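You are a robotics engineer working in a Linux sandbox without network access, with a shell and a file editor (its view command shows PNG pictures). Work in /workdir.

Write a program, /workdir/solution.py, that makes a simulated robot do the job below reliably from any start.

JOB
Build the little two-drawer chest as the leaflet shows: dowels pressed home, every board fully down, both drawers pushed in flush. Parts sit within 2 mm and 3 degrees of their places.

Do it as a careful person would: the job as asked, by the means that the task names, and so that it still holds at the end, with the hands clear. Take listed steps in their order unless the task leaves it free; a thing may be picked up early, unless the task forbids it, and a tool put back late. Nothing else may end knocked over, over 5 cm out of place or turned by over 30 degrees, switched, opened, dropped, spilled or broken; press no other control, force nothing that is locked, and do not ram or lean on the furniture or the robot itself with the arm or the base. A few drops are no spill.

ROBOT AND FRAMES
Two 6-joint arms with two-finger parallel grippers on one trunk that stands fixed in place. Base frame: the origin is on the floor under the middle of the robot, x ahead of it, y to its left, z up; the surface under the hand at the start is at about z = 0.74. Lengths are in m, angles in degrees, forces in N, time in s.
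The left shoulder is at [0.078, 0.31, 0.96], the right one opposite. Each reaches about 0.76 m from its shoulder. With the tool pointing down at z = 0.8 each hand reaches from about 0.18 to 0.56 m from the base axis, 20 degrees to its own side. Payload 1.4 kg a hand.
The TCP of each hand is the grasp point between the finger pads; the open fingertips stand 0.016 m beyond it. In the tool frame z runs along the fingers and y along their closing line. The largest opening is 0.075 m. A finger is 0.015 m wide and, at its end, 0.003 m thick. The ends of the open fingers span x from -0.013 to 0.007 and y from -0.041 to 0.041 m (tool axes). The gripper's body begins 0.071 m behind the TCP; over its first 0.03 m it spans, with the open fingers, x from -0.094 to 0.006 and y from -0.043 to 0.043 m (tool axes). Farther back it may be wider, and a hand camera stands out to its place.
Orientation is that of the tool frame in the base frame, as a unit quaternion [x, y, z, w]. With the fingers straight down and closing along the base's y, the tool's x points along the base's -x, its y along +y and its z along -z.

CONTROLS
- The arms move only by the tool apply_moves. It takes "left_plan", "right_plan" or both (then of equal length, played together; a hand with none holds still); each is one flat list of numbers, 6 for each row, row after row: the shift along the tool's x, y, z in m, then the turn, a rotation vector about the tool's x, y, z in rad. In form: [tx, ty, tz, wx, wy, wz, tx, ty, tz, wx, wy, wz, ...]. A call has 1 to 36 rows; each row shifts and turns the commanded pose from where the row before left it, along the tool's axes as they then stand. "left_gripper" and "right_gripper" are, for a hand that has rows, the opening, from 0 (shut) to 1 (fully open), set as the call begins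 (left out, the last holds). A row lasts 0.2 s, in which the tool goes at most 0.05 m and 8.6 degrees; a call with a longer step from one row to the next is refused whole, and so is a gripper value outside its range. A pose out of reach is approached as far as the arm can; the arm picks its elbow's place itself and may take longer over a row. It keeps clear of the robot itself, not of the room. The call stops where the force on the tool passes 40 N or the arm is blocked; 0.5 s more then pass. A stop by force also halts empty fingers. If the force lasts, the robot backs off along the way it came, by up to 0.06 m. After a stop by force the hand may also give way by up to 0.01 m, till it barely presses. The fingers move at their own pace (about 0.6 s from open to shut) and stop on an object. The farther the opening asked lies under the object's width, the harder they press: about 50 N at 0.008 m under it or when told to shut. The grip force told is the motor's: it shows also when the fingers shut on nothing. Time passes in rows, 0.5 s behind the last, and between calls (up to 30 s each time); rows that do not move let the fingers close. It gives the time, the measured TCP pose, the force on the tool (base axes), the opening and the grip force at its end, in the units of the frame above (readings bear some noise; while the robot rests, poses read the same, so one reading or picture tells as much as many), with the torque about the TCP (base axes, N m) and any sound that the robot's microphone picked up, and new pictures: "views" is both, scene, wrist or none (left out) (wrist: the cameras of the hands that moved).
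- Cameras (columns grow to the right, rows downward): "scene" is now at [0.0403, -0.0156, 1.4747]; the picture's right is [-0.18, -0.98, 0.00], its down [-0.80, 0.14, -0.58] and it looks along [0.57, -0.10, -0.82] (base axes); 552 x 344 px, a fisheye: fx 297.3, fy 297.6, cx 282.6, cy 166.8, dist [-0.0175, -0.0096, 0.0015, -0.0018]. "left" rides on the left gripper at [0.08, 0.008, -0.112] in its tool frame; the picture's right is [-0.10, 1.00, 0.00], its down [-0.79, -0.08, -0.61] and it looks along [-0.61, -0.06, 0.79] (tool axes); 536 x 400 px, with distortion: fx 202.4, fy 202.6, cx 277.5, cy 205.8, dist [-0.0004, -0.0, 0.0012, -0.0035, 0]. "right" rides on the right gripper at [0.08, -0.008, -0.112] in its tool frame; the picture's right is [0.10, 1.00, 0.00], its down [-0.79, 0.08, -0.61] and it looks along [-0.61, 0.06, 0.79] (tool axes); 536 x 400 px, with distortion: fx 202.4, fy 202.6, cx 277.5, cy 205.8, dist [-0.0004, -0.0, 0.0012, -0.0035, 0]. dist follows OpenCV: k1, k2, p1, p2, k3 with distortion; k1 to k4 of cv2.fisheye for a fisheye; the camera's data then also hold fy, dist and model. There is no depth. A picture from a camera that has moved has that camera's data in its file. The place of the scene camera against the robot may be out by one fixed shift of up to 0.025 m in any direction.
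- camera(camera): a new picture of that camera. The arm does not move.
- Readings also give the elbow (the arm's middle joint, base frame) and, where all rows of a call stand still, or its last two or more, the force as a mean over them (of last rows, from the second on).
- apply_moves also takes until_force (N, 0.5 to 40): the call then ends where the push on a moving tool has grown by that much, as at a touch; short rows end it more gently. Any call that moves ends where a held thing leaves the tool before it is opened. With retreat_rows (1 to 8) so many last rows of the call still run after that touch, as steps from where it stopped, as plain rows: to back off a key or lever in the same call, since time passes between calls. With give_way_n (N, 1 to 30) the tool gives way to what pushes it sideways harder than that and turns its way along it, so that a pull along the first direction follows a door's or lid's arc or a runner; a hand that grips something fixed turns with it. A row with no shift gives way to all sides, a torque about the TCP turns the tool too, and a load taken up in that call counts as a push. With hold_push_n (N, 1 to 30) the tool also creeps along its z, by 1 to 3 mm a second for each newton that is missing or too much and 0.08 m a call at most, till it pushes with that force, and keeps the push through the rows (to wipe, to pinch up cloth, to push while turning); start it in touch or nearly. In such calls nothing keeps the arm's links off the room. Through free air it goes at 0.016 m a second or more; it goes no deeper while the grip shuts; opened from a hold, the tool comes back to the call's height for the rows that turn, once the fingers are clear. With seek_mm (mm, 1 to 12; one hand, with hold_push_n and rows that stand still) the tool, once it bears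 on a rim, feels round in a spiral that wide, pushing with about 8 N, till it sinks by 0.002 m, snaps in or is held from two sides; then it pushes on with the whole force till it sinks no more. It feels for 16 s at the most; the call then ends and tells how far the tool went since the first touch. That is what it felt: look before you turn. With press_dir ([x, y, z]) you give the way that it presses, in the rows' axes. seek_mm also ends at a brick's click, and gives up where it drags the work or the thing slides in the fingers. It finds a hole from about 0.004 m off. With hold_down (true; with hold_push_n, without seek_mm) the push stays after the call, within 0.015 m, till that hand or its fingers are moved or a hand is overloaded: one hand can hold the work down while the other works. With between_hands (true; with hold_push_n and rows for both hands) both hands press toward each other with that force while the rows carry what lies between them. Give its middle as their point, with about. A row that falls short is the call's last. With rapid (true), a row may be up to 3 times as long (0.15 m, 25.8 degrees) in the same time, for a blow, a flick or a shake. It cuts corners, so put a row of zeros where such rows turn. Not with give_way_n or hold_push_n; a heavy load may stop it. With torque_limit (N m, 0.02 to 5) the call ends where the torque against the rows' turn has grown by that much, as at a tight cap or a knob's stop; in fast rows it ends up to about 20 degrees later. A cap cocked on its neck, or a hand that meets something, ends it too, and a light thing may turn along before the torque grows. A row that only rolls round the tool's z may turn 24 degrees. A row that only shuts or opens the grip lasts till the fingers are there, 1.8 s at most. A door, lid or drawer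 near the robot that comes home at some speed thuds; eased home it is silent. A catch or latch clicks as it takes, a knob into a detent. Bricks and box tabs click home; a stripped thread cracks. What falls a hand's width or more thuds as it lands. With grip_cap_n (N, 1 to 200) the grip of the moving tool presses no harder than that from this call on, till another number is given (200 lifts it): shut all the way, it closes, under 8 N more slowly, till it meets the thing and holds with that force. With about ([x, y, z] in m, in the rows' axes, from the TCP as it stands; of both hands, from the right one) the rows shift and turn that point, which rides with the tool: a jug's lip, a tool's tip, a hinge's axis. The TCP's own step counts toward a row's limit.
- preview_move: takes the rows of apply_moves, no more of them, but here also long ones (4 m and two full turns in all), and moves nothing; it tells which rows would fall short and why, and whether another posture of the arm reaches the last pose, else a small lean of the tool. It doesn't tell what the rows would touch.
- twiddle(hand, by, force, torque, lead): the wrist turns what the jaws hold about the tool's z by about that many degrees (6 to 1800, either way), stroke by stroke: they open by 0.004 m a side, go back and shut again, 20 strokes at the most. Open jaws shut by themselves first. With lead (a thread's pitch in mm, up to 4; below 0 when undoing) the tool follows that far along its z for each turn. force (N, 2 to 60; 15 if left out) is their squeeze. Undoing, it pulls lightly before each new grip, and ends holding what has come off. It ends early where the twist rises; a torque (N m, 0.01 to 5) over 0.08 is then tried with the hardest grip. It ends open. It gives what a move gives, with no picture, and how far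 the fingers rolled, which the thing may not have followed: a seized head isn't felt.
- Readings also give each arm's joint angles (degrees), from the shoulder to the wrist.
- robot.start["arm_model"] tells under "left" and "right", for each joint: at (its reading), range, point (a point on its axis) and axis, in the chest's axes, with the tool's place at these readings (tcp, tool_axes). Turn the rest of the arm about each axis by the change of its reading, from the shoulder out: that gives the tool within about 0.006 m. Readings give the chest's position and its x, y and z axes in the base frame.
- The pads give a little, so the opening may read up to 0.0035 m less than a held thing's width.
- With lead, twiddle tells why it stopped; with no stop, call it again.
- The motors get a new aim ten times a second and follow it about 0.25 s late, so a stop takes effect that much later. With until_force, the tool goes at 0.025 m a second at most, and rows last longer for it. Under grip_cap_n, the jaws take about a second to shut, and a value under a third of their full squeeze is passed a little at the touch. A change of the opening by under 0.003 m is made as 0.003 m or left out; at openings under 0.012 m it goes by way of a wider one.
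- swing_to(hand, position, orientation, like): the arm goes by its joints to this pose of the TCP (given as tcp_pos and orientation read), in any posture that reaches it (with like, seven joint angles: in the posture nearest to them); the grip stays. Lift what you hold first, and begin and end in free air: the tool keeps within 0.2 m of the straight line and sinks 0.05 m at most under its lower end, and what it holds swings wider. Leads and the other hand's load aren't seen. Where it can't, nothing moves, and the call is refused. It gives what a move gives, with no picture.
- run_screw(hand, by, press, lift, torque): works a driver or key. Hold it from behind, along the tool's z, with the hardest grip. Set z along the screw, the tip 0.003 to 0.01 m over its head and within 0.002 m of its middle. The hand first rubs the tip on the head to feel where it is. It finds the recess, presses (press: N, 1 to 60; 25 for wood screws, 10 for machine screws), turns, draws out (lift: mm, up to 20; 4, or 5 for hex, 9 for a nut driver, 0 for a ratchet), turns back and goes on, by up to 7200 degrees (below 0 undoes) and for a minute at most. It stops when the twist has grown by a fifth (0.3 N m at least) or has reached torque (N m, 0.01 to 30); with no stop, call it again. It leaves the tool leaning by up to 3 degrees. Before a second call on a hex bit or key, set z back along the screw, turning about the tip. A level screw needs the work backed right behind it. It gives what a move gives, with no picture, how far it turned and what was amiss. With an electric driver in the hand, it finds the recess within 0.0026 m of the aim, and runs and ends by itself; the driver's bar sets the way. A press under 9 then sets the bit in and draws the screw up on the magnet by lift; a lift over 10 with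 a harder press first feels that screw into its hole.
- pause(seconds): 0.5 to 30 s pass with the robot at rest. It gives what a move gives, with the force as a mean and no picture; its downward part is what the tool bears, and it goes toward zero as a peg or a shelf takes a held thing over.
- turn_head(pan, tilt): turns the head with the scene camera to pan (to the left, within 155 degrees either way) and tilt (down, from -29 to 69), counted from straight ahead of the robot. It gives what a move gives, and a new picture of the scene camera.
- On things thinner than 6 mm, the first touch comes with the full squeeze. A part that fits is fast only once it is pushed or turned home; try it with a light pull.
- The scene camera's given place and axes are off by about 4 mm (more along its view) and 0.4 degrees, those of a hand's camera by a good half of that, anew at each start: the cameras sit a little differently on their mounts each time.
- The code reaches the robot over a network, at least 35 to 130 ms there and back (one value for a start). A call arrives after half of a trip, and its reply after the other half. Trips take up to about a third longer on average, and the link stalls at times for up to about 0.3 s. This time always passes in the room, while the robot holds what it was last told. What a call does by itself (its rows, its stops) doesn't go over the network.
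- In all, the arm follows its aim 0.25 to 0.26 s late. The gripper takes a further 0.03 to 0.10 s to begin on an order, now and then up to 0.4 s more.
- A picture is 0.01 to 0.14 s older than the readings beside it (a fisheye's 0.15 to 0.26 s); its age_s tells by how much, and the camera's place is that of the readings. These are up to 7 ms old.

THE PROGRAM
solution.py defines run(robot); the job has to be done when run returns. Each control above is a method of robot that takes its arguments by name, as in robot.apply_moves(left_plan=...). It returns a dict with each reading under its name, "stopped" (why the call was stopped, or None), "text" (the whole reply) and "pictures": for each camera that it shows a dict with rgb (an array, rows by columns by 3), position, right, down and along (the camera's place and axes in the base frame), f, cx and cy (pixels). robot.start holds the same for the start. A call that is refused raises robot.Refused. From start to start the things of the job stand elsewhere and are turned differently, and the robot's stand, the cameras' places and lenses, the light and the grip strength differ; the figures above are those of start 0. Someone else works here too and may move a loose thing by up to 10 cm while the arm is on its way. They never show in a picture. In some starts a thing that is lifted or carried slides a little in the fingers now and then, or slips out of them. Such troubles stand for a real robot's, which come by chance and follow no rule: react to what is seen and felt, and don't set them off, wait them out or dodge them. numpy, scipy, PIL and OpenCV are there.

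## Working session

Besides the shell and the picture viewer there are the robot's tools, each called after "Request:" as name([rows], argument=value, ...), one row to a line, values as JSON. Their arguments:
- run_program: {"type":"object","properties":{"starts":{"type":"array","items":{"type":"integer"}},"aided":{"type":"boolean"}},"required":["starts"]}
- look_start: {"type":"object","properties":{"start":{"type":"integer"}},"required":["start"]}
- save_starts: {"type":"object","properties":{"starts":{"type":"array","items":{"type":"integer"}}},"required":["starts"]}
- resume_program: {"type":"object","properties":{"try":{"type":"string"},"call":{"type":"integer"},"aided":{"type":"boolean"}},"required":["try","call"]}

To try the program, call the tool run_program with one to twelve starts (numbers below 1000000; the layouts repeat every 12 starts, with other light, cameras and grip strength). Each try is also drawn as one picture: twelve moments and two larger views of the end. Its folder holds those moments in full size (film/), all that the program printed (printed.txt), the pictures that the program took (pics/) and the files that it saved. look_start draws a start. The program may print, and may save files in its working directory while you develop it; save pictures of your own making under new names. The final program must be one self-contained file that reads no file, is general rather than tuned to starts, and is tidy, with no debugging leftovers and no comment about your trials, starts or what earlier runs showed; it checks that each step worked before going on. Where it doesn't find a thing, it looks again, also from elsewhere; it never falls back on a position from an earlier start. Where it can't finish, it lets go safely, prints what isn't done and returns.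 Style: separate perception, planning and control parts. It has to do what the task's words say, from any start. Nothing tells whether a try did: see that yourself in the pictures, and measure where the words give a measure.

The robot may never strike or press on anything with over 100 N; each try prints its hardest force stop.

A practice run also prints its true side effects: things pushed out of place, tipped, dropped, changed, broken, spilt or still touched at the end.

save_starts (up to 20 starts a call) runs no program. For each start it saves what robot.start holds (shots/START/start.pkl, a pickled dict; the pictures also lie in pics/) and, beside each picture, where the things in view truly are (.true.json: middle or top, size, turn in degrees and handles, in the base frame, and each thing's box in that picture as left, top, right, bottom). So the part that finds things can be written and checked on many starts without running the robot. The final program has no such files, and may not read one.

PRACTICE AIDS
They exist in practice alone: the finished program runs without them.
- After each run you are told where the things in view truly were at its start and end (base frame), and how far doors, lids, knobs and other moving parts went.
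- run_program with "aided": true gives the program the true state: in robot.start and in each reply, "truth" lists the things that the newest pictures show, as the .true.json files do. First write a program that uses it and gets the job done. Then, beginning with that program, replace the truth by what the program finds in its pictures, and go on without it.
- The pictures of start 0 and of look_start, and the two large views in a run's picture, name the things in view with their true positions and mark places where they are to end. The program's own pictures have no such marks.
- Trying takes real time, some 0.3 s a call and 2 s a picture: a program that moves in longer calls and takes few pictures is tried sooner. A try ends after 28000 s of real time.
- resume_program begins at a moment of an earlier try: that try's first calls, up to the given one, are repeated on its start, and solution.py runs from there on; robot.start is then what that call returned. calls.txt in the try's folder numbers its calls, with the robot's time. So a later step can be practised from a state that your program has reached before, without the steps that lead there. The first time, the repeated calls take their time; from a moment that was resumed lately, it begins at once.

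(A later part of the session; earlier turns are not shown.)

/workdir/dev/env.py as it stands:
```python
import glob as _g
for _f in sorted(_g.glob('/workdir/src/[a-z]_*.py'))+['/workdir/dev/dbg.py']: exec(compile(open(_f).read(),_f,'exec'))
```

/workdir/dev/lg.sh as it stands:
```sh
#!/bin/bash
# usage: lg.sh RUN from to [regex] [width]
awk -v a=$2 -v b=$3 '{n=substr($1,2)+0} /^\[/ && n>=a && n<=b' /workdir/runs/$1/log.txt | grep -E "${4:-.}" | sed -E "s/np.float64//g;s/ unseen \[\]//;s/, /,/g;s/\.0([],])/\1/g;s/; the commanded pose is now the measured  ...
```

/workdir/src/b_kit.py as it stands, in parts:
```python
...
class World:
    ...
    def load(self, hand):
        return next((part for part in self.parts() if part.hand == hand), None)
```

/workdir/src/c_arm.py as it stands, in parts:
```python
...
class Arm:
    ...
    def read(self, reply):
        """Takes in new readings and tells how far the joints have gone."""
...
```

```bash
cd /workdir; dev/lg.sh 029_start84 631 690 . 230; cat dev/cr.py; sed -n 665,675p runs/029_start84/calls.txt | cut -c1-300
```

```text
631 look r [(196,203)]
631 == misfit left side 1.0 ([0.2,126.8,17.8],[0.6,-0.2,-0.1]) ([85,127,59],0,0) chest ([84.9,-0.9,0.2],[-0.1,0.1,0.2]) ([85,0,8],0,0)
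631 == join left side ([0.2,126.8,17.8],[0.6,-0.2,-0.1]) ([85,127,59],0,0) ([84.9,-0.9,0.2],[-0.1,0.1,0.2]) ([85,0,8],0,0)
631 checkpoint stand_uprights
631 next_stop [370,13.9] [382,13.9] [(-0.0),(-0.6)]
631 next_stop [370,13.9] [382,13.9] [(-0.0),(-0.6)]
634 look l [(184,193)]
635 settle l [-0.3,0.4,-0.7]
639 settle l [1.8,-0.8,1]
640 look l [(155,172)]
641 settle l [0.5,-0.2,-1.2]
642 look l [(166,174)]
644 fingers l 0.0 28.6 tip [40.3,184.7,7.3]
646 look r [(188,220)]
647 settle r [0.7,0.2,0]
648 settle r [0.5,-0.6,-0.8]
649 look r [(162,202)]
651 fingers r 0.0 30.0 tip [-26.4,-177.9,3.1]
652 both [[26.9,183,23.3],[-48.4,-176.3,17.6]] {'left': [9,-2,-2],'right': [10,2,-6]}
653 both [[8.3,184.2,23.9],[-66.8,-177.4,17.3]] {'left': [9,-3,-4],'right': [9,3,-4]}
654 both [[10.6,184,23.1],[-65,-177.6,17.9]] {'left': [-1,1,0],'right': [4,-2,-1]}
655 fingers l 39.0 39.5 tip [39.6,184.5,7]
656 fingers r 41.0 40.9 tip [-26.5,-176.7,4.2]
659 look l [(199,216)]
660 look r [(215,247)]
660 == slid [382,13.9] [387.5,12.4] ([397,13,749],[0,0,0])
660 next_stop [370,13.9] False [(-0.0),(-0.6)]
660 == take back ([0.2,323.6,-0.5],[0.2,-0,-0.2]) ([2,323,37],90,0) left -1.1 [-40.8,0,70.7] [ 0.21  0.   -0.98]
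662 look l [(160,172)]
663 settle l [-0.5,-0.4,-0.4]
664 look l [(145,159)]
665 settle l [-0.1,0.6,-0.3]
666 look l [(132,145)]
667 fingers l 0.0 2.2 tip [-38.1,322.3,53.7]
669 look l [(141,147)] ('held',(21,21),[-20.6,-0.6,79.2],[-0.24,0.02,-0.97])
669 == pass_on back right -4.2 [97.8,-0,67.3] [-0.64  0.   -0.77]
671   ! {'stopped': 'row 5 (left hand): the held thing left the tool'}
671 TROUBLE row 5 (left hand): the held thing left the tool
671 == recover
675 == relocate ['back']
678 TROUBLE the back is nowhere to be seen
678 == recover
682 == relocate ['back']
685 TROUBLE the back is nowhere to be seen
685 == recover
689 == relocate ['back']
import sys,cv2,numpy as np
# usage: cr.py run cols scale name[:x,y,w,h]... : montage of overlays
run,cols,sc=sys.argv[1],int(sys.argv[2]),float(sys.argv[3]); ims=[]
import glob
for a in sys.argv[4:]:
    n,*c=a.split(':'); f=glob.glob(f'/workdir/runs/{run}/ov/{int(n.rstrip("lr")):04d}_{n[-1] if n[-1] in "lr" else "?"}.jpg')[0]; im=cv2.imread(f)
    if c: x,y,w,h=map(int,c[0].split(',')); im=im[y:y+h,x:x+w]
    im=cv2.resize(im,None,fx=sc,fy=sc,interpolation=cv2.INTER_AREA); cv2.putText(im,n,(5,im.shape[0]-6),0,0.5,(0,255,255),1); ims.append(im)
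H=max(i.shape[0] for i in ims);W=max(i.shape[1] for i in ims)
ims=[cv2.copyMakeBorder(i,0,H-i.shape[0],0,W-i.shape[1],0) for i in ims]
while len(ims)%cols: ims.append(np.zeros_like(ims[0]))
cv2.imwrite('/tmp/a.png',np.vstack([np.hstack(ims[r:r+cols]) for r in range(0,len(ims),cols)]))
665 1288.2 s apply_moves
666 1289.0 s apply_moves
667 1290.1 s apply_moves
668 1291.9 s apply_moves
669 1292.8 s apply_moves
670 1298.9 s apply_moves
671 1300.9 s apply_moves
672 1302.0 s apply_moves
673 1304.0 s apply_moves
674 1304.8 s swing_to
675 1305.9 s apply_moves
```

```bash
cd /workdir; cat src/f_search.py
```

```text
def log_colours(picture):
    """Log colours of a picture, with its white taken as zero."""
    rgb = cv2.GaussianBlur(picture.rgb, (0, 0), 0.7)
    light = rgb.mean(axis=2)
    bright = (light > np.percentile(light, 85)) & (rgb.max(axis=2) < 250)
    white = np.median(rgb[bright], axis=0) if bright.sum() > 200 else np.full(3, 240.0)
    return np.log((rgb + 6) / (white + 6)).astype(np.float32)


def find_board(picture, level):
    """The board's rough pose in the base frame, from its blue in a scene picture; or None."""
    r, g, b = cv2.split(log_colours(picture))
    blue = ((b - r > 0.22) & (b - g > 0.04) & (g - r > 0.04) & (b > -2.2)).astype(np.float32)
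    white = ((r > -0.3) & (b > -0.3)).astype(np.float32)
    x, y = np.meshgrid(np.arange(-0.2, 0.21, 0.012), np.arange(-0.378, 0.39, 0.012))
    x, y = x.ravel(), y.ravel()
    inside = (np.abs(x) < 0.18) & (np.abs(y) < 0.35)
    slab = (np.abs(y) < 0.12) & ((np.abs(x - 0.085) < 0.055) | (np.abs(x + 0.1) < 0.055))
    points = np.c_[x, y, np.where(slab, np.where(x > 0, 0.017, 0.04), 0.0)]
    wants_blue = np.where(inside, np.where(slab, -1.0, 1.0), -1.5)

    def score(places):
        turns = np.array([rot_z(a) for a in places[:, 2]])
        world = np.einsum('nij,pj->npi', turns, points) + np.c_[places[:, :2], np.full(len(places), level)][:, None]
        pixels = picture.project(world)[0]
        return picture.sample(pixels, blue) @ wants_blue + 0.5 * picture.sample(pixels, white) @ slab

    places = np.array(list(itertools.product(np.arange(0.3, 0.72, 0.03), np.arange(-0.3, 0.41, 0.03), [-0.15, 0, 0.15])))
    best = places[score(places).argmax()]
    for size in (0.012, 0.006, 0.003):
        steps = np.arange(-2, 3) * size
        places = best + np.array(list(itertools.product(steps, steps, 4 * steps)))
        scores = score(places)
        best = places[scores.argmax()]
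    return pose([best[0], best[1], level], rot_z(best[2])) if scores.max() > 0.12 * inside.sum() else None


def ramp(values, low, high):
    return np.clip((values - low) / (high - low), 0, 1)


@functools.lru_cache(4)
def likeness(picture):
    """How much each pixel looks like wood (first layer) and like a drawer's pink front (second)."""
    r, g, b = cv2.split(log_colours(picture))
    lit = ramp(r, -2.7, -2.2)
    wood = ramp(r - b, 0.15, 0.36) * ramp(g - b, 0.07, 0.2) * lit
    pink = ramp(r - g, 0.09, 0.18) * ramp((r - g) - 1.6 * (g - b), -0.03, 0.06) * ramp(g - b, -0.36, -0.24) * lit
    return np.dstack([wood, pink])


def sight(picture, points):
    """How well a picture shows each point: 0 if hidden or outside, 1 if near and in the open."""
    if picture.free is None:
        grid = np.stack(np.meshgrid(*(np.arange(0, n, 3) for n in picture.size)), axis=-1)
        depth = picture.solids.cast(picture.pose[:3, 3], picture.rays(grid))[0]
        picture.free = cv2.erode(np.minimum(depth, 9).astype(np.float32), np.ones((2, 2)))
    pixels, depth = picture.project(points)
    cells = np.clip(np.nan_to_num(pixels / 3 + 1), 0, np.array(picture.free.shape[::-1]) - 1).astype(int)
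    seen = picture.inside(pixels, 6) & (depth > 0.04) & (picture.free[cells[..., 1], cells[..., 0]] > depth - 0.002)
    return pixels, seen * np.minimum(1, picture.focal[0] * 0.0009 / np.maximum(depth, 0.01)) ** 2


def plan_view(pictures, points):
    """The likeness at a grid of points, averaged over the pictures that see them, and its weight."""
    total, weight = np.zeros(points.shape[:-1] + (2,), np.float32), np.zeros(points.shape[:-1], np.float32)
    for picture in pictures:
        pixels, seen = sight(picture, points)
        total += picture.sample(pixels, likeness(picture)) * seen[..., None]
        weight += seen
    return total / (weight[..., None] + 1e-3), weight


def stencil(boxes, angle, cell, radius):
    """A mask of rectangles (x0, x1, y0, y1 in millimetres), turned about the middle of the mask."""
    steps = np.arange(-radius, radius + 1) * cell / MM
    x, y = np.meshgrid(steps, steps, indexing='ij')
    u, v = x * np.cos(angle) + y * np.sin(angle), y * np.cos(angle) - x * np.sin(angle)
    soft = cell / MM / 2
    return np.max([ramp(np.minimum(np.minimum(u - x0, x1 - u), np.minimum(v - y0, y1 - v)), -soft, soft)
                   for x0, x1, y0, y1 in boxes], axis=0).astype(np.float32)


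def cover(values, known, mask, usual):
    """Mean of the known values under a mask, at each place; the usual value stands for the rest."""
    share = cv2.filter2D((known * (values - usual)).astype(np.float32), -1, mask / mask.sum())
    return usual + share


def peaks(scores, least, apart, count):
    """Places (turn, row, column) of the best scores, each some cells apart from the better ones."""
    best, found = scores.max(axis=0), []
    while len(found) < count and best.max() > least:
        i, j = np.unravel_index(best.argmax(), best.shape)
        found.append((scores[:, i, j].argmax(), i, j))
        best[max(i - apart, 0):i + apart + 1, max(j - apart, 0):j + apart + 1] = -np.inf
    return found


def field(cell, area):
    """A grid of points over an area (x0, x1, y0, y1) of the board's plane."""
    x, y = np.meshgrid(np.arange(*area[:2], cell), np.arange(*area[2:], cell), indexing='ij')
    return np.stack([x, y, 0 * x], axis=-1)


def resting_places(parts, cell, area):
    """A grid of points where the middle of a lying dowel could be, and which of them are open to one."""
    points = field(cell, area)
    height, closed = np.full(points.shape[:-1], -1.0), np.zeros(points.shape[:-1], bool)
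    for part in parts:
        local = apply(inverse(part.pose), points + [0, 0, part.pose[2, 3]])[..., :2]
        for lo, hi, colour in part.boxes + [box for box in part.bulk if box[2] == OTHER]:
            over = np.all((local >= lo[:2]) & (local <= hi[:2]), axis=-1)
            height = np.where(over, np.maximum(height, part.pose[2, 3] + hi[2]), height)
            closed |= over & (part.name == 'drawer')
    points[..., 2] = np.maximum(height, TABLE * MM) + 0.0045
    return points, (height > -0.5) & (height < 0.045) & ~closed


def drawer_evidence(picture, area):
    """Rays of a picture that reach the board's level in the area, and what their pixels look like."""
    pixels = np.stack(np.meshgrid(*(np.arange(0, n, 2) for n in picture.size)), axis=-1).reshape(-1, 2)
    points = picture.on_level(pixels, 0.002)
    near = np.all((points[:, :2] > np.array(area[0::2]) - [0, 0.1]) & (points[:, :2] < np.array(area[1::2]) + 0.1), axis=1)
    pixels = pixels[near & (sight(picture, points)[1] > 0)]
    return picture.pose[:3, 3], picture.rays(pixels), likeness(picture)[pixels[:, 1], pixels[:, 0]]


def drawer_match(evidence, places):
    """How well a drawer at each place (x, y, turn) explains the wood and pink pixels."""
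    eye, rays, like = evidence
    c, s = np.cos(places[:, 2:]), np.sin(places[:, 2:])
    dx, dy = eye[0] - places[:, :1], eye[1] - places[:, 1:2]
    start = [c * dx + s * dy + 0.06, c * dy - s * dx, eye[2]]
    slope = [1 / (v + 1e-9) for v in (c * rays[:, 0] + s * rays[:, 1], c * rays[:, 1] - s * rays[:, 0], rays[:, 2])]

    def meet(*box):
        ends = [[(box[2 * i + j] * MM - start[i]) * slope[i] for j in (0, 1)] for i in range(3)]
        enter = [np.minimum(*pair) for pair in ends]
        first = np.maximum(np.maximum(enter[0], enter[1]), enter[2])
        last = np.minimum(np.minimum(np.maximum(*ends[0]), np.maximum(*ends[1])), np.maximum(*ends[2]))
        return np.where(first < last, first, np.inf), first > enter[2]

    front, (body, through_wall) = meet(0, 8, -55, 55, 0, 73)[0], meet(8, 119, -50, 50, 0, 63)
    pink = np.isfinite(front) & ~(through_wall & (body < front))
    wood = np.isfinite(body) & ~pink
    return pink @ (2 * like[:, 1] + 0.2 * like[:, 0] - 0.6) + wood @ (like[:, 0] + 0.2 * like[:, 1] - 0.45)


def spot_drawer(picture, area):
    """The pose at which a drawer best explains what the known things do not; or None."""
    eye, rays, like = drawer_evidence(picture, area)
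    spots = (eye + rays * (0.04 - eye[2]) / rays[:, 2:])[:, :2]
    middles = field(0.014, area).reshape(-1, 3)[:, :2]
    filled = np.array([like[np.abs(spots - middle).max(axis=1) < 0.04].sum() for middle in middles])
    middles = middles[np.argsort(-filled)[:80]]
    near = np.abs(spots[:, None] - middles).max(axis=2).min(axis=1) < 0.11
    places = np.array([[x, y, a] for x, y in middles for a in np.arange(0, 360, 15) * DEG])
    for size in (0.006, 0.004, 0.002, 0):
        scores = np.concatenate([drawer_match((eye, rays[near], like[near]), batch)
                                 for batch in np.array_split(places, len(places) // 60 + 1)])
        best = places[np.argsort(-scores)[:8]]
        places = np.repeat(best, 25, axis=0) + np.random.default_rng(0).normal(size=(200, 3)) * [size, size, 14 * size]
        places = np.vstack([best, places])
    return pose([*best[0, :2], 0], rot_z(best[0, 2])) @ pose([-0.06, 0, 0]) if scores.max() > 60 else None


def spot_dowels(pictures, parts, area):
    """Poses at which a dowel may stand in the holder or lie on one of the parts or on the table."""
    found = []
    for x, y in HOLDER_HOLES:
        shaft = np.array([[[x, y, z] for z in (19, 22, 25, 28, 30)]]) * MM
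        like, weight = plan_view(pictures, shaft)
        if weight.min() > 0.1 and like[..., 0].mean() > 0.5:
            found.append(pose((x * MM, y * MM, 0.018)))
    cell, angles = 0.0015, np.arange(0, 180, 12) * DEG
    points, open_ = resting_places(parts, cell, area)
    like, weight = plan_view(pictures, points)
    known = (weight > 0.05) & open_
    ring = [(-13, 13, 8, 11), (-13, 13, -11, -8), (19, 23, -5, 5), (-23, -19, -5, 5)]
    scores = np.array([cover(like[..., 0], known, stencil([(-13, 13, -2.5, 2.5)], angle, cell, 16), 0.2)
                       - 0.7 * cover(like[..., 0], known, stencil(ring, angle, cell, 16), 0.1) for angle in angles])
    return found + [pose(points[i, j], rot_z(angles[k]) @ rot_y(np.pi / 2)) for k, i, j in peaks(scores, 0.36, 4, 16)]


def stands_out(picture, dowel):
    """Whether a picture shows wood within the outline of a dowel, and something else all round it."""
    pixels, depth = picture.project(apply(dowel.pose, dowel.rounds[0][0]))
    shape = np.zeros(picture.rgb.shape[:2], np.uint8)
    cv2.fillConvexPoly(shape, cv2.convexHull(np.round(16 * pixels).astype(np.int32)), 1, shift=4)
    away = cv2.distanceTransform(1 - shape, cv2.DIST_L2, 3) * depth.mean() / picture.focal[0]
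    wood, shares = likeness(picture)[..., 0], []
    for area, inner in ((shape > 0, True), ((away > 0.002) & (away < 0.0045), False)):
        rows, columns = np.nonzero(area)
        if len(rows) < 12:
            return False
        hit, box, _ = picture.solids.cast(picture.pose[:3, 3], picture.rays(np.c_[columns, rows]))
        telling = hit > depth.mean() - 0.004 if inner else ~np.isin(picture.solids.colour[box], (WOOD, PINK))
        if telling.mean() < 0.4:
            return False
        shares.append(wood[rows, columns][telling].mean())
    return shares[0] > 0.5 and shares[1] < 0.22


def confirm(picture, part, others):
    """Fits a newly spotted part to one picture, and tells if its outline is there."""
    place, cov = picture.pose, picture.cov
    picture.cov = spread(0.1, 0.1, 0.1, 0.03, 0.03, 0.03)
    seen = refine([picture], [part], [part], others + picture.blockers)
    picture.pose, picture.cov = place, cov
    return bool(seen) and picture.counts[part][1] >= 8


def track_down(picture, part, others, places, doubt):
    """The pose, near one of some places, at which a picture shows most of a part's outline; or None."""
    best = 10, None
    for place in places:
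        twin = part.at(place)
        twin.doubt(doubt)
        if confirm(picture, twin, others):
            looked, found = picture.counts[twin]
            best = max(best, (2 * found - looked, twin.pose), key=lambda option: option[0])
    return best[1]


def spot_fingers(picture, width, at):
    """How far the open fingers stand from their expected pose in the camera's frame; or None."""
    view = copy.copy(picture)
    view.pose, view.cov = np.eye(4), spread(0.01, 0.01, 0.01, 0.001, 0.001, 0.001)
    tips = make_fingertips(width, at)
    tips.cov = spread(2.5, 2, 2.5, 0.2, 0.2, 0.2)
    body = Part('body', HAND_BOXES[:1], at=at, edges=False)
    return step_between(at, tips.pose) if refine([view], [tips], [tips], [body]) else None
```

```bash
cd /workdir; ls runs/029_start84/ | head -20; ls runs/029_start84/ov | tail -12;  python3 dev/cr.py 029_start84 2 1 666 669; cat dev/jt.py; python3 dev/jt.py 029_start84 left 664 675
```

```text
calls.txt
draw_board_near.ck
film
film.png
log.pkl
log.txt
ov
pics
printed.txt
set_dowels.ck
solution.py
stand_uprights.ck
0631_r.jpg
0634_l.jpg
0640_l.jpg
0642_l.jpg
0646_r.jpg
0649_r.jpg
0659_l.jpg
0660_r.jpg
0662_l.jpg
0664_l.jpg
0666_l.jpg
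0669_l.jpg
# usage: jt.py RUN hand from to : commanded and measured joint steps
exec(open('dev/env.py').read())
run,h,a,b=sys.argv[1],sys.argv[2],int(sys.argv[3]),int(sys.argv[4])
L=pickle.load(open(f'runs/{run}/log.pkl','rb')); C=None; last=None
for i,(name,k,r) in enumerate(L[:b+1]):
    if h+'_tcp_pos' not in r: continue
    q=read_joints(r,h)
    if C is None: C=forward(q,h)
    c0=backward(C,h)
    if name=='swing_to' and k['hand']==h: C=pose(k['position'],Rotation.from_quat(k['orientation']).as_matrix())
    for row in np.reshape(k.get(h+'_plan',[]),(-1,6)): C=C@step_pose(row)
    c=backward(C,h)
    if i>=a and last is not None and (h+'_plan' in k or name=='swing_to'):
        f=lambda v:' '.join(f'{x:5.2f}' for x in v/DEG)
        print(i,len(k.get(h+'_plan',[]))//6,'dc',f(c-c0),'| dq',f(q-last),'| lead',f(c-q),'F',np.round(r[h+'_wrist_force']).astype(int), (q/DEG).round() if i==a else '')
    last=q
664 1 dc  0.00  0.00  0.00  0.00  0.00  0.00 | dq  0.00  0.01  0.01 -0.02  0.00  0.00 | lead -0.10  0.12  0.09 -0.40  0.14  0.30 F [0 0 1] [  5.  11. 123.  32.  -2.   5.]
665 7 dc -0.20  3.67  3.03 -6.80 -1.09 -1.03 | dq -0.18  3.61  3.03 -6.79 -0.63 -0.16 | lead -0.12  0.18  0.09 -0.42 -0.32 -0.57 F [0 0 1] 
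666 1 dc  0.00  0.00  0.00  0.00  0.00  0.00 | dq -0.03 -0.00  0.03  0.01  0.02 -0.06 | lead -0.09  0.18  0.06 -0.43 -0.34 -0.51 F [1 1 2] 
667 1 dc  0.00  0.00  0.00  0.00  0.00  0.00 | dq  0.12  0.04 -0.01 -0.02  0.01 -0.27 | lead -0.21  0.14  0.07 -0.40 -0.35 -0.24 F [-3  0  2] 
668 6 dc  0.00 -4.39 -3.42  8.04  0.00  0.00 | dq -0.09 -4.02 -3.06  7.18 -0.03  0.01 | lead -0.12 -0.24 -0.29  0.45 -0.32 -0.25 F [ 0  0 -2] 
669 1 dc  0.00  0.00  0.00  0.00  0.00  0.00 | dq  0.00 -0.02 -0.00  0.03 -0.00  0.00 | lead -0.12 -0.22 -0.29  0.42 -0.32 -0.25 F [ 1  0 -4] 
671 23 dc -47.80 -3.51 -7.13  9.57  7.28 29.02 | dq -7.72 -8.29 -3.60  3.80 -1.15  0.35 | lead -40.23  4.59 -3.75  6.16  8.07 28.41 F [ 0  0 -2] 
674 0 dc 40.26 -4.55  3.79 -6.17 -7.98 -28.36 | dq -0.03 -0.00 -0.00  0.00  0.01 -0.01 | lead  0.03  0.00  0.00 -0.00 -0.01  0.01 F [0 0 1] 
675 2 dc -0.03 -0.00 -0.00  0.00  0.01 -0.01 | dq -0.00  0.00  0.02  0.00  0.00 -0.00 | lead  0.00 -0.00 -0.02 -0.00 -0.00  0.00 F [1 0 1] 
```

View /tmp/a.png

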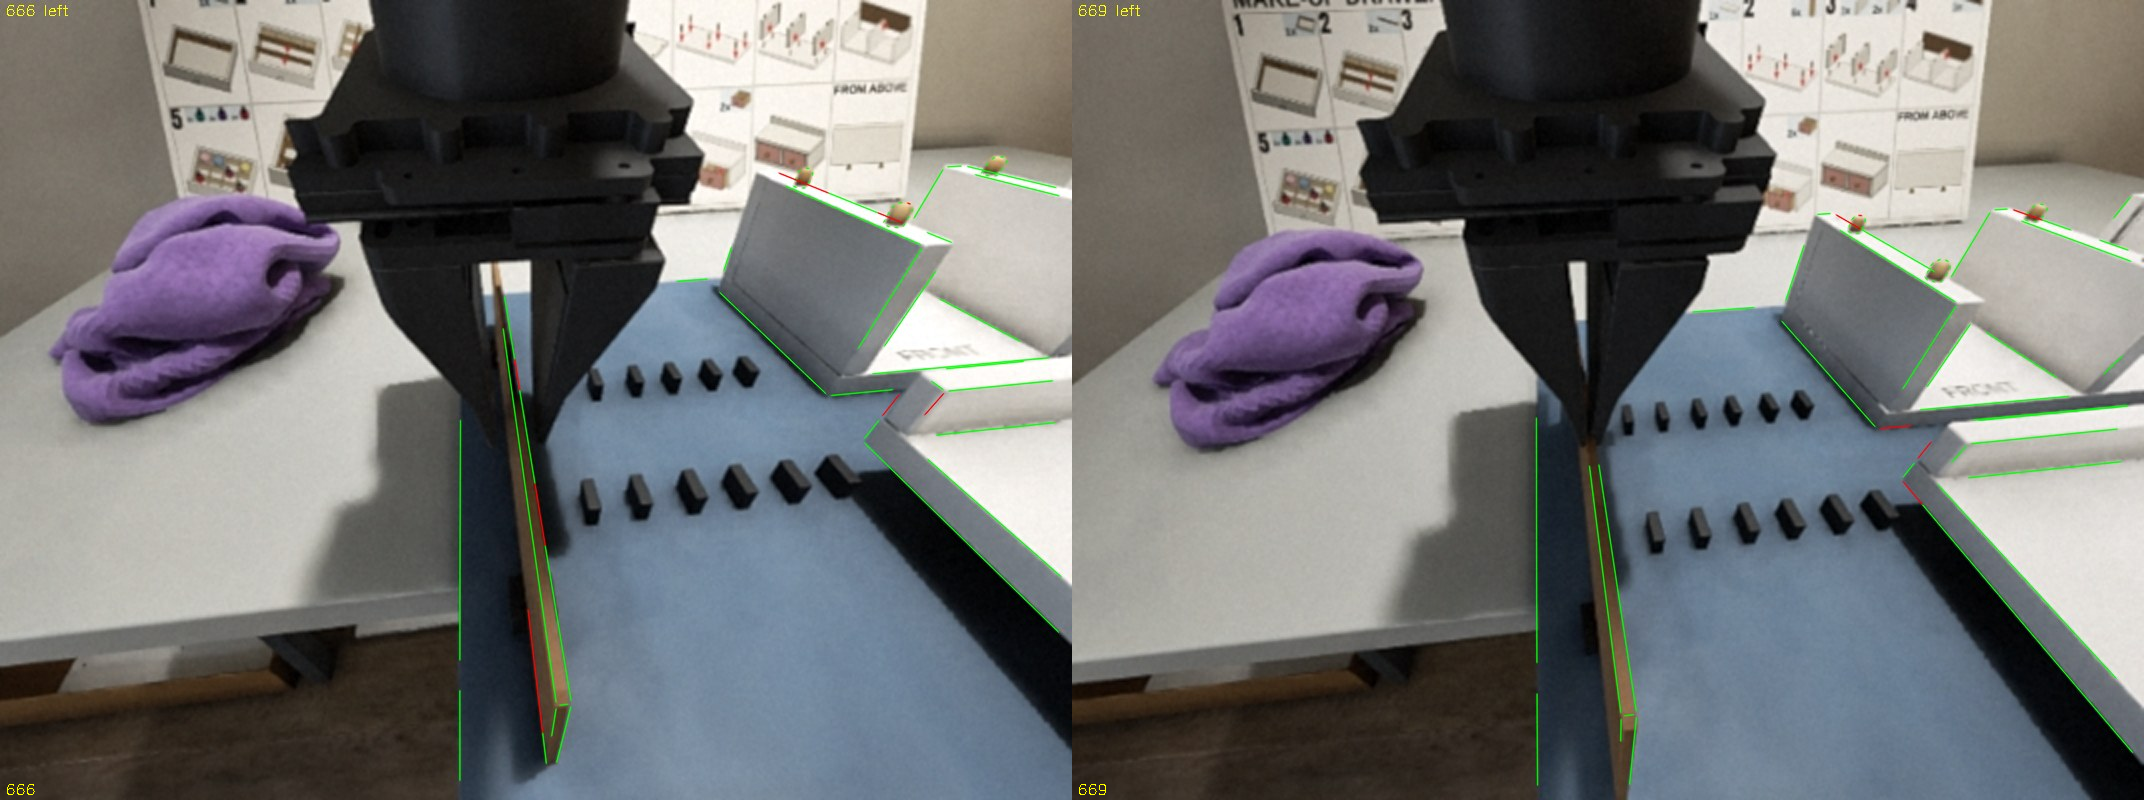

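```bash
cd /workdir; cat > /tmp/t.py <<'E'
exec(open('dev/env.py').read())
L=pickle.load(open('runs/029_start84/log.pkl','rb'))
for i in range(666,680):
    name,k,r=L[i]
    print(i,name,r.get('stopped'),r.get('left_width'),r.get('left_tcp_pos'),r.get('heard'),[ (t) for t in r.get('truth',[]) if 'back' in str(t.get('name'))])
print(L[671][2]['text'][:1500])
E
python3 /tmp/t.py; ls runs/029_start84/pics | tail -8; ls runs/029_start84/film
```

```text
666 apply_moves None 0.0146 [0.3588, 0.3369, 0.8193] None [{'name': 'hardboard back', 'centre': [0.399, 0.336, 0.786], 'size': [0.249, 0.003, 0.074], 'yaw': 0.0, 'tilt': 0, 'foot_top_z': [0.749, 0.823]}]
667 apply_moves None 0.0022 [0.3588, 0.3373, 0.8191] None [{'name': 'hardboard back', 'centre': [0.399, 0.335, 0.786], 'size': [0.249, 0.003, 0.074], 'yaw': 0.0, 'tilt': 0, 'foot_top_z': [0.749, 0.823]}]
668 apply_moves None 0.0017 [0.3577, 0.3368, 0.8491] None [{'name': 'hardboard back', 'centre': [0.392, 0.335, 0.796], 'size': [0.249, 0.003, 0.074], 'yaw': 0.0, 'tilt': 5, 'foot_top_z': [0.749, 0.844]}]
669 apply_moves None 0.0017 [0.3576, 0.3368, 0.8492] None [{'name': 'hardboard back', 'centre': [0.392, 0.335, 0.796], 'size': [0.249, 0.003, 0.074], 'yaw': 0.0, 'tilt': 5, 'foot_top_z': [0.749, 0.844]}]
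670 apply_moves None 0.0017 [0.358, 0.3369, 0.8496] None [{'name': 'hardboard back', 'centre': [0.393, 0.335, 0.797], 'size': [0.249, 0.003, 0.074], 'yaw': -1.0, 'tilt': 5, 'foot_top_z': [0.75, 0.844]}]
671 apply_moves stopped in row 5 (left hand): the held thing left the tool; the commanded pose is now the measured one 0.0 [0.3779, 0.2992, 0.9063] None [{'name': 'hardboard back', 'centre': [0.39, 0.335, 0.786], 'size': [0.249, 0.003, 0.074], 'yaw': 0.0, 'tilt': 0, 'foot_top_z': [0.749, 0.823]}]
672 apply_moves None 0.0 [0.3777, 0.2992, 0.9059] None [{'name': 'hardboard back', 'centre': [0.39, 0.335, 0.786], 'size': [0.249, 0.003, 0.074], 'yaw': 0.0, 'tilt': 0, 'foot_top_z': [0.749, 0.823]}]
673 apply_moves None 0.0 [0.3777, 0.2992, 0.9059] None [{'name': 'hardboard back', 'centre': [0.39, 0.335, 0.786], 'size': [0.249, 0.003, 0.074], 'yaw': 0.0, 'tilt': 0, 'foot_top_z': [0.749, 0.823]}]
674 swing_to None 0.0 [0.3777, 0.299, 0.9059] None [{'name': 'hardboard back', 'centre': [0.39, 0.335, 0.786], 'size': [0.249, 0.003, 0.074], 'yaw': 0.0, 'tilt': 0, 'foot_top_z': [0.749, 0.823]}]
675 apply_moves None 0.0 [0.3776, 0.299, 0.9058] None [{'name': 'hardboard back', 'centre': [0.39, 0.335, 0.786], 'size': [0.249, 0.003, 0.074], 'yaw': 0.0, 'tilt': 0, 'foot_top_z': [0.749, 0.823]}]
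676 apply_moves None 0.0 [0.2803, 0.5303, 0.9704] None [{'name': 'hardboard back', 'centre': [0.39, 0.335, 0.786], 'size': [0.249, 0.003, 0.074], 'yaw': 0.0, 'tilt': 0, 'foot_top_z': [0.749, 0.823]}]
677 apply_moves None 0.0 [0.2803, 0.5302, 0.9703] None [{'name': 'hardboard back', 'centre': [0.39, 0.335, 0.786], 'size': [0.249, 0.003, 0.074], 'yaw': 0.0, 'tilt': 0, 'foot_top_z': [0.749, 0.823]}]
678 turn_head None 0.0 [0.2802, 0.5302, 0.9702] None [{'name': 'hardboard back', 'centre': [0.39, 0.335, 0.786], 'size': [0.249, 0.003, 0.074], 'yaw': 0.0, 'tilt': 0, 'foot_top_z': [0.749, 0.823]}]
679 apply_moves None 0.0 [0.2803, 0.5304, 0.9703] None [{'name': 'hardboard back', 'centre': [0.39, 0.335, 0.786], 'size': [0.249, 0.003, 0.074], 'yaw': 0.0, 'tilt': 0, 'foot_top_z': [0.749, 0.823]}]
751_scene.json
751_scene.png
758_scene.json
758_scene.png
765_scene.json
765_scene.png
772_scene.json
772_scene.png
00_0s.png
01_58s.png
02_108s.png
03_178s.png
04_285s.png
05_441s.png
06_603s.png
07_785s.png
08_967s.png
09_1191s.png
10_1340s.png
11_1381s.pngTraceback (most recent call last):
  File "/tmp/t.py", line 6, in <module>
    print(L[671][2]['text'][:1500])
          ~~~~~~~~~^^^^^^^^
KeyError: 'text'
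```

```bash
cd /workdir; dev/lg.sh 029_start87 330 725 "==|TROUBLE|!|dowels|fingers" 210
```

```text
341   ! {'stopped': 'row 8 (left hand): SANK','went': [0.0004,0,-0.0082],'heard': 'snap'}
341 == drive ('left',[0.2,0.2,17.2],[0.2,0.01,0.98],14.0) (30,127.5)
344 fingers l 20.0 20.4 tip [114.2,126.7,23]
346 == join dowel ([29,128.9,21.3],[0.1,-0,0.1]) ([116,127,21],24,178) ([85.4,-1.7,-0],[-0.1,-0.1,-0.1]) ([85,-1,8],0,0)
346 == pick [3.2,-23.9,4.1] [3,-23,4] right -1.3 True known 2 empty 2
355 fingers r 0.0 0.0 tip [-5.1,-25.7,-1.2]
355 TROUBLE the right fingers have missed their hold
355 == recover
359 == pick [-118.2,-155.2,3.8] [42,-128,21] right -2.3 True known 1 empty 2
370 fingers r 0.0 28.8 tip [-116.6,-149.2,5.3]
372 == lay_out ('right',[4.3,0,13.5],[-0.02,1,-0.01],30.0)
379 fingers r 38.8 38.8 tip [-131.5,-84.5,45]
392 dowels [([-130.1,-86.2,43.7],[13,-29,4]),([13.9,-29.6,3.8],[13,-29,4])]
392 == pick [-130.1,-86.2,43.7] [13,-29,4] right -0.2 False known 2 empty 2
403 fingers r 0.0 6.4 tip [-120.6,-81.5,40.9]
405 == hand_over ('right',[9.1,0.1,12.2],[1,0.01,-0.08],12.0)
420 fingers l 0.0 6.4 tip [-5.2,-137.3,125.6]
421 fingers r 20.0 20.4 tip [0.4,-145.4,118.5]
425 == insert ('left',[0.1,0.5,17.9],[0.28,0.02,0.96],13.0) (30,0)
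431   ! {'stopped': 'row 8 (left hand): SANK','went': [0,0,-0.0073],'heard': 'snap'}
431 == drive ('left',[0.4,0.1,17.7],[0.31,0,0.95],13.0) (30,0)
434 fingers l 20.0 20.4 tip [117.9,-1,21.4]
436 == join dowel ([30,-0,21.1],[-0.1,0.1,-0]) ([116,-1,21],17,179) ([85.5,-0.2,-0],[-0,-0.1,0.1]) ([85,-1,8],0,0)
436 TROUBLE no loose dowel can be taken
436 == recover
448 dowels [([13.7,-29,3.8],[13,-29,4])]
448 TROUBLE no loose dowel can be taken
448 == recover
475 dowels [([14.5,-28.4,3.8],[13,-29,4])]
475 TROUBLE no loose dowel can be taken
475 == recover
484 dowels [([13.6,-29.8,3.8],[13,-29,4])]
484 TROUBLE no loose dowel can be taken
484 == recover
496 dowels [([13.7,-28.9,3.8],[13,-29,4])]
496 TROUBLE no loose dowel can be taken
496 == recover
508 dowels [([13.7,-29.1,3.8],[13,-29,4])]
508 TROUBLE no loose dowel can be taken
508 == recover
515 dowels [([13.6,-29.2,3.8],[13,-29,4])]
515 TROUBLE no loose dowel can be taken
515 == recover
532 dowels [([75.1,-338.7,3.9],[42,-128,21]),([109.9,-338.2,3.6],[114,-128,21])]
532 == take drawer ([38.1,-280,0],[-0,-0.1,0.2]) ([86,-280,36],0,0) right -1.0 [4,-7.5,69.1] [ 0.    0.47 -0.88]
542 fingers r 0.0 7.6 tip [43,-280.8,55.6]
544 == set_down drawer ([-205,203.8,0],[0,0,0.2])
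550   ! {'heard': 'thud'}
560 fingers r 20.0 20.2 tip [-211.7,195,51.7]
562 == pick [109.9,-337.8,3.5] [114,-128,21] right -0.2 False known 2 empty 1
574 dowels [([-116.3,134.3,44.6],[44,127,21]),([-151.3,131.7,44.2],[44,127,21])]
574 == pick [-151.3,131.7,44.2] [44,127,21] left -2.8 True known 2 empty 1
596 fingers l 0.0 4.6 tip [-146.5,142.4,39.1]
596 TROUBLE the left fingers hold something thinner than a dowel
596 == recover
598 fingers l 14.4 14.4 tip [-146.8,142.9,39.5]
600 == pick [-116.3,134.3,44.6] [44,127,21] left -0.8 True known 1 empty 1
601   ! {'heard': 'thud'}
617 dowels [([13.7,-29.3,3.8],[13,-29,4]),([-181,-231,3.9],[13,-29,4])]
617 == pick [-181,-231,3.9] [13,-29,4] right -0.2 False known 2 empty 1
621 TROUBLE no loose dowel can be taken
621 == recover
651 dowels []
661 dowels []
661 TROUBLE no loose dowel can be taken
661 == recover
668 dowels [([13.8,-29.3,3.8],[13,-29,4])]
668 TROUBLE no loose dowel can be taken
668 == recover
677 dowels [([14,-29,3.8],[13,-29,4])]
677 TROUBLE no loose dowel can be taken
677 == recover
693 dowels [([14.4,-28.5,3.7],[13,-29,4])]
693 TROUBLE no loose dowel can be taken
693 == recover
696 == relocate ['drawer']
699 == relocated [('drawer',([-115.3,-315,0],[-0,-0.2,-1])),('top',([-96.8,-1.7,25.1],[0.1,0,2.5]))]
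722 dowels [([13.9,-29,4],[13,-29,4])]
722 TROUBLE no loose dowel can be taken
```

View /workdir/runs/029_start87/film.png

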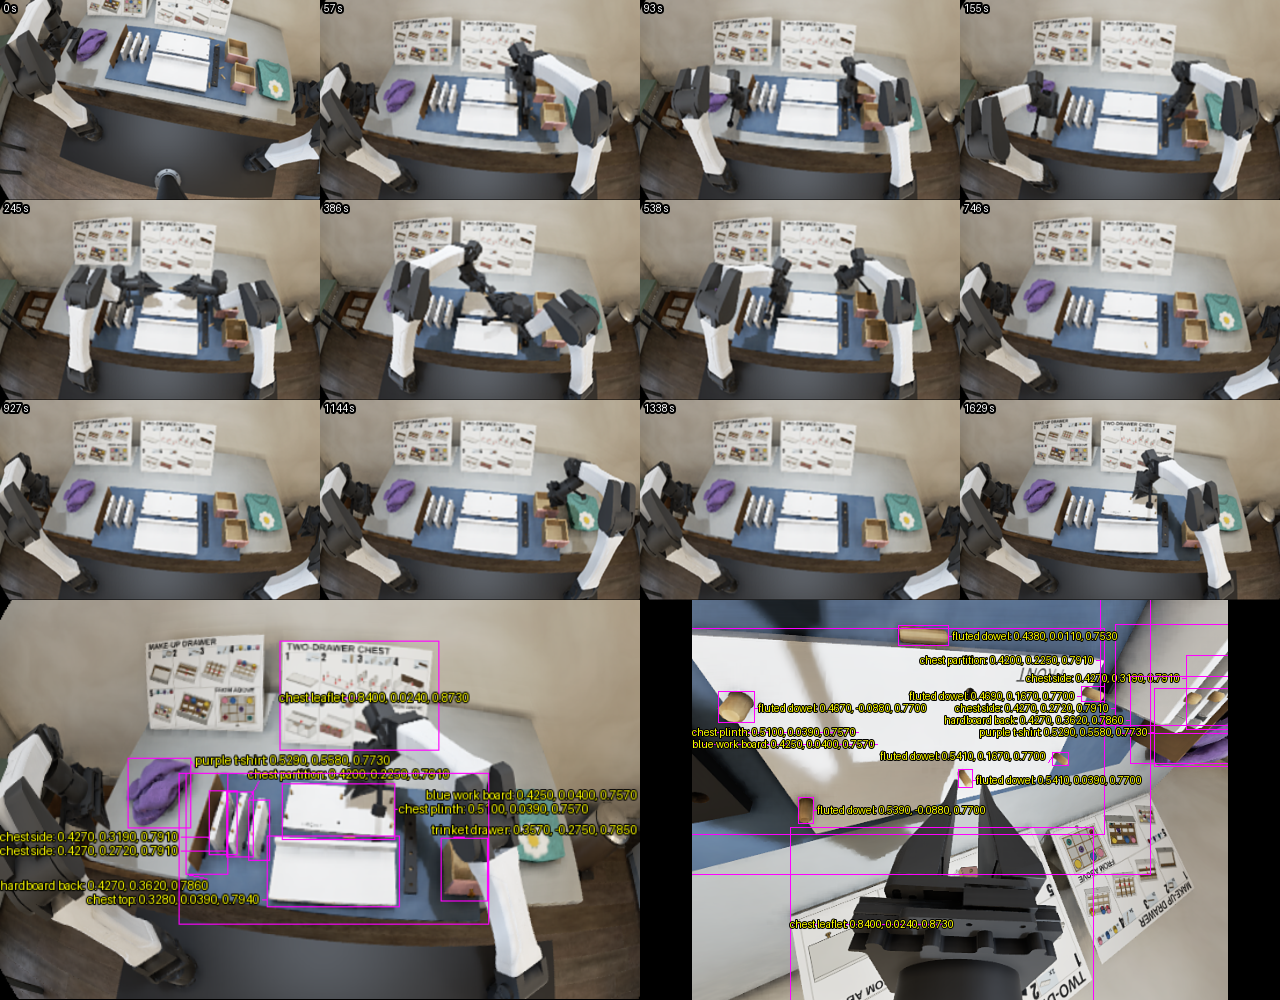

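```bash
cd /workdir; cat > dev/tr.py <<'E'
# usage: tr.py RUN from to name : true track of things, when it changes
exec(open('dev/env.py').read())
run,a,b,nm=sys.argv[1],int(sys.argv[2]),int(sys.argv[3]),sys.argv[4]
L=pickle.load(open(f'runs/{run}/log.pkl','rb')); last=None
for i in range(a,min(b+1,len(L))):
    name,k,r=L[i]
    bd=[t['centre'] for t in r.get('truth',[]) if 'work board' in t['name']]
    if bd: B=np.array([*bd[0][:2],0.749])
    try: now=[((np.round((np.array(t['centre'])-B)*1000)).astype(int).tolist(),t.get('yaw'),t.get('tilt')) for t in r.get('truth',[]) if nm in t['name']]
    except NameError: continue
    if now!=last or r.get('heard'): print(i,name[:5],now,r.get('heard') or '',r.get('left_width'),r.get('right_width'))
    last=now
E
python3 dev/tr.py 029_start87 540 605 drawer; dev/lg.sh 029_start87 542 602 . 200
```

```text
540 apply [([-68, -315, 36], -91.0, 0), ([86, -280, 36], -90.0, 0)]  0.0204 0.0204
542 apply [([-68, -315, 36], -91.0, 0), ([87, -280, 37], -90.0, 0)]  0.0204 0.0076
543 apply [([-68, -315, 36], -91.0, 0), ([82, -282, 63], -90.0, 1)]  0.0204 0.0076
545 apply [([-68, -315, 36], -91.0, 0), ([-113, 202, 141], -87.0, 4)]  0.0204 0.0076
547 apply [([-68, -315, 36], -91.0, 0), ([-130, 215, 96], -93.0, 15)]  0.0204 0.0112
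548 apply [([-68, -315, 36], -91.0, 0), ([-130, 216, 96], -93.0, 15)]  0.0204 0.0114
549 apply [([-68, -315, 36], -92.0, 0), ([-133, 215, 74], -90.0, 34)]  0.0204 0.0242
550 apply [([-68, -315, 36], -92.0, 0), ([-154, 204, 37], -89.0, 0)] thud 0.0204 0.0108
551 apply [([-68, -315, 36], -92.0, 0), ([-152, 205, 40], -89.0, 3)]  0.0204 0.01
554 apply [([-68, -315, 36], -92.0, 0), ([-154, 205, 37], -89.0, 1)]  0.0204 0.0096
555 apply [([-68, -315, 36], -92.0, 0), ([-153, 205, 40], -90.0, 3)]  0.0204 0.0088
557 apply [([-68, -315, 36], -92.0, 0), ([-154, 205, 38], -89.0, 2)]  0.0204 0.0084
559 apply [([-68, -315, 36], -92.0, 0), ([-155, 205, 38], -89.0, 1)]  0.0204 0.008
560 apply [([-68, -315, 36], -92.0, 0), ([-160, 205, 38], -89.0, 5)]  0.0204 0.0202
561 apply [([-68, -315, 36], -92.0, 0), ([-167, 202, 36], -92.0, 0)]  0.0204 0.02
596 apply [([-68, -315, 36], -92.0, 0), ([-181, 189, 37], -74.0, 0)]  0.0046 0.0172
598 apply [([-68, -315, 36], -92.0, 0), ([-185, 189, 36], -74.0, 7)]  0.0144 0.0172
599 apply [([-68, -315, 36], -92.0, 0), ([-189, 189, 35], -75.0, 13)]  0.0144 0.0172
601 apply [([-68, -315, 36], -92.0, 0), ([-204, 754, -712], 9.0, 0)] thud 0.0356 0.0172
542 fingers r 0.0 7.6 tip [43,-280.8,55.6]
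544 look r [(199,306)] unseen [('dowel',(29,0)),('dowel',(31,0))] ('held',(115,89),[25.7,4.1,65.5],[-0.47,0,-0.88])
544 == set_down drawer ([-205,203.8,0],[0,0,0.2])
545 wary r [-161.6,190.2,171.8]
546 look r [(131,146)] ('held',(108,94),[25.7,4.1,65.3],[-0.47,0,-0.88])
548   stray drawer (111,24) [12.1,-1,4.7] 13.2
548 look r [(111,118)] ('held',(102,96),[27.4,-9.7,62.3],[-0.49,0.22,-0.85])
550   ! {'heard': 'thud'}
552 settle r [-0.4,1.4,1.4]
553   stray drawer (94,29) [0.4,-1.7,-1.9] 2.7
553 look r [(190,216)] ('held',(101,81),[31.5,-8.7,62.7],[-0.5,0.17,-0.85])
555 settle r [1.8,-0.7,0.6]
556   stray drawer (99,36) [-3.1,0.8,-0.8] 3.2
556 look r [(206,223)] ('held',(102,91),[31,-3.7,64.5],[-0.5,0.11,-0.86])
557 settle r [-0.1,-0.5,-3.8]
558   stray drawer (104,61) [-1.7,-0.3,0.3] 1.3
558 look r [(208,230)] ('held',(102,89),[31,-1.7,64.6],[-0.5,0.09,-0.86])
558 hover drawer ([-292.4,203.1,2.5],[0.1,1.2,1]) ([-154,205,38],1,2) q [69,59,54,40,-20,-22]
559 glide drawer ([-291.5,203.5,1.1],[0.3,-0.1,0.6]) [2,4,7]
560 fingers r 20.0 20.2 tip [-211.7,195,51.7]
562   stray drawer (98,49) [-9.8,0.4,0] 0.4
562 look r [(211,222)]
562 == pick [109.9,-337.8,3.5] [114,-128,21] right -0.2 False known 2 empty 1
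564 look r [(65,117)] unseen [('dowel',(28,0)),('dowel',(21,0))]
566 look r [(97,104)]
568 look r [(147,161)]
570 look r [(165,177)]
572 look r [(8,9)]
574 look r [(166,181)]
574 dowels [([-116.3,134.3,44.6],[44,127,21]),([-151.3,131.7,44.2],[44,127,21])]
574 == pick [-151.3,131.7,44.2] [44,127,21] left -2.8 True known 2 empty 1
576 look l [(284,299)]
577 wary l [-102.6,132.8,140.9]
578 look l [(332,390)] unseen [('dowel',(17,0)),('dowel',(25,9))]
583 settle l [1,-0.9,0.4]
584 look l [(243,299)] unseen [('dowel',(22,9))]
588 settle l [-1.8,2,-1.1]
589 look l [(236,285)] unseen [('dowel',(21,10))]
593 settle l [-0.6,0,-1]
594 look l [(239,295)] unseen [('dowel',(22,8))]
596 fingers l 0.0 4.6 tip [-146.5,142.4,39.1]
596 TROUBLE the left fingers hold something thinner than a dowel
596 == recover
598 fingers l 14.4 14.4 tip [-146.8,142.9,39.5]
600 == pick [-116.3,134.3,44.6] [44,127,21] left -0.8 True known 1 empty 1
601   ! {'heard': 'thud'}
602 look l [(221,292)] unseen [('drawer',(83,28)),('dowel',(10,0))]
```

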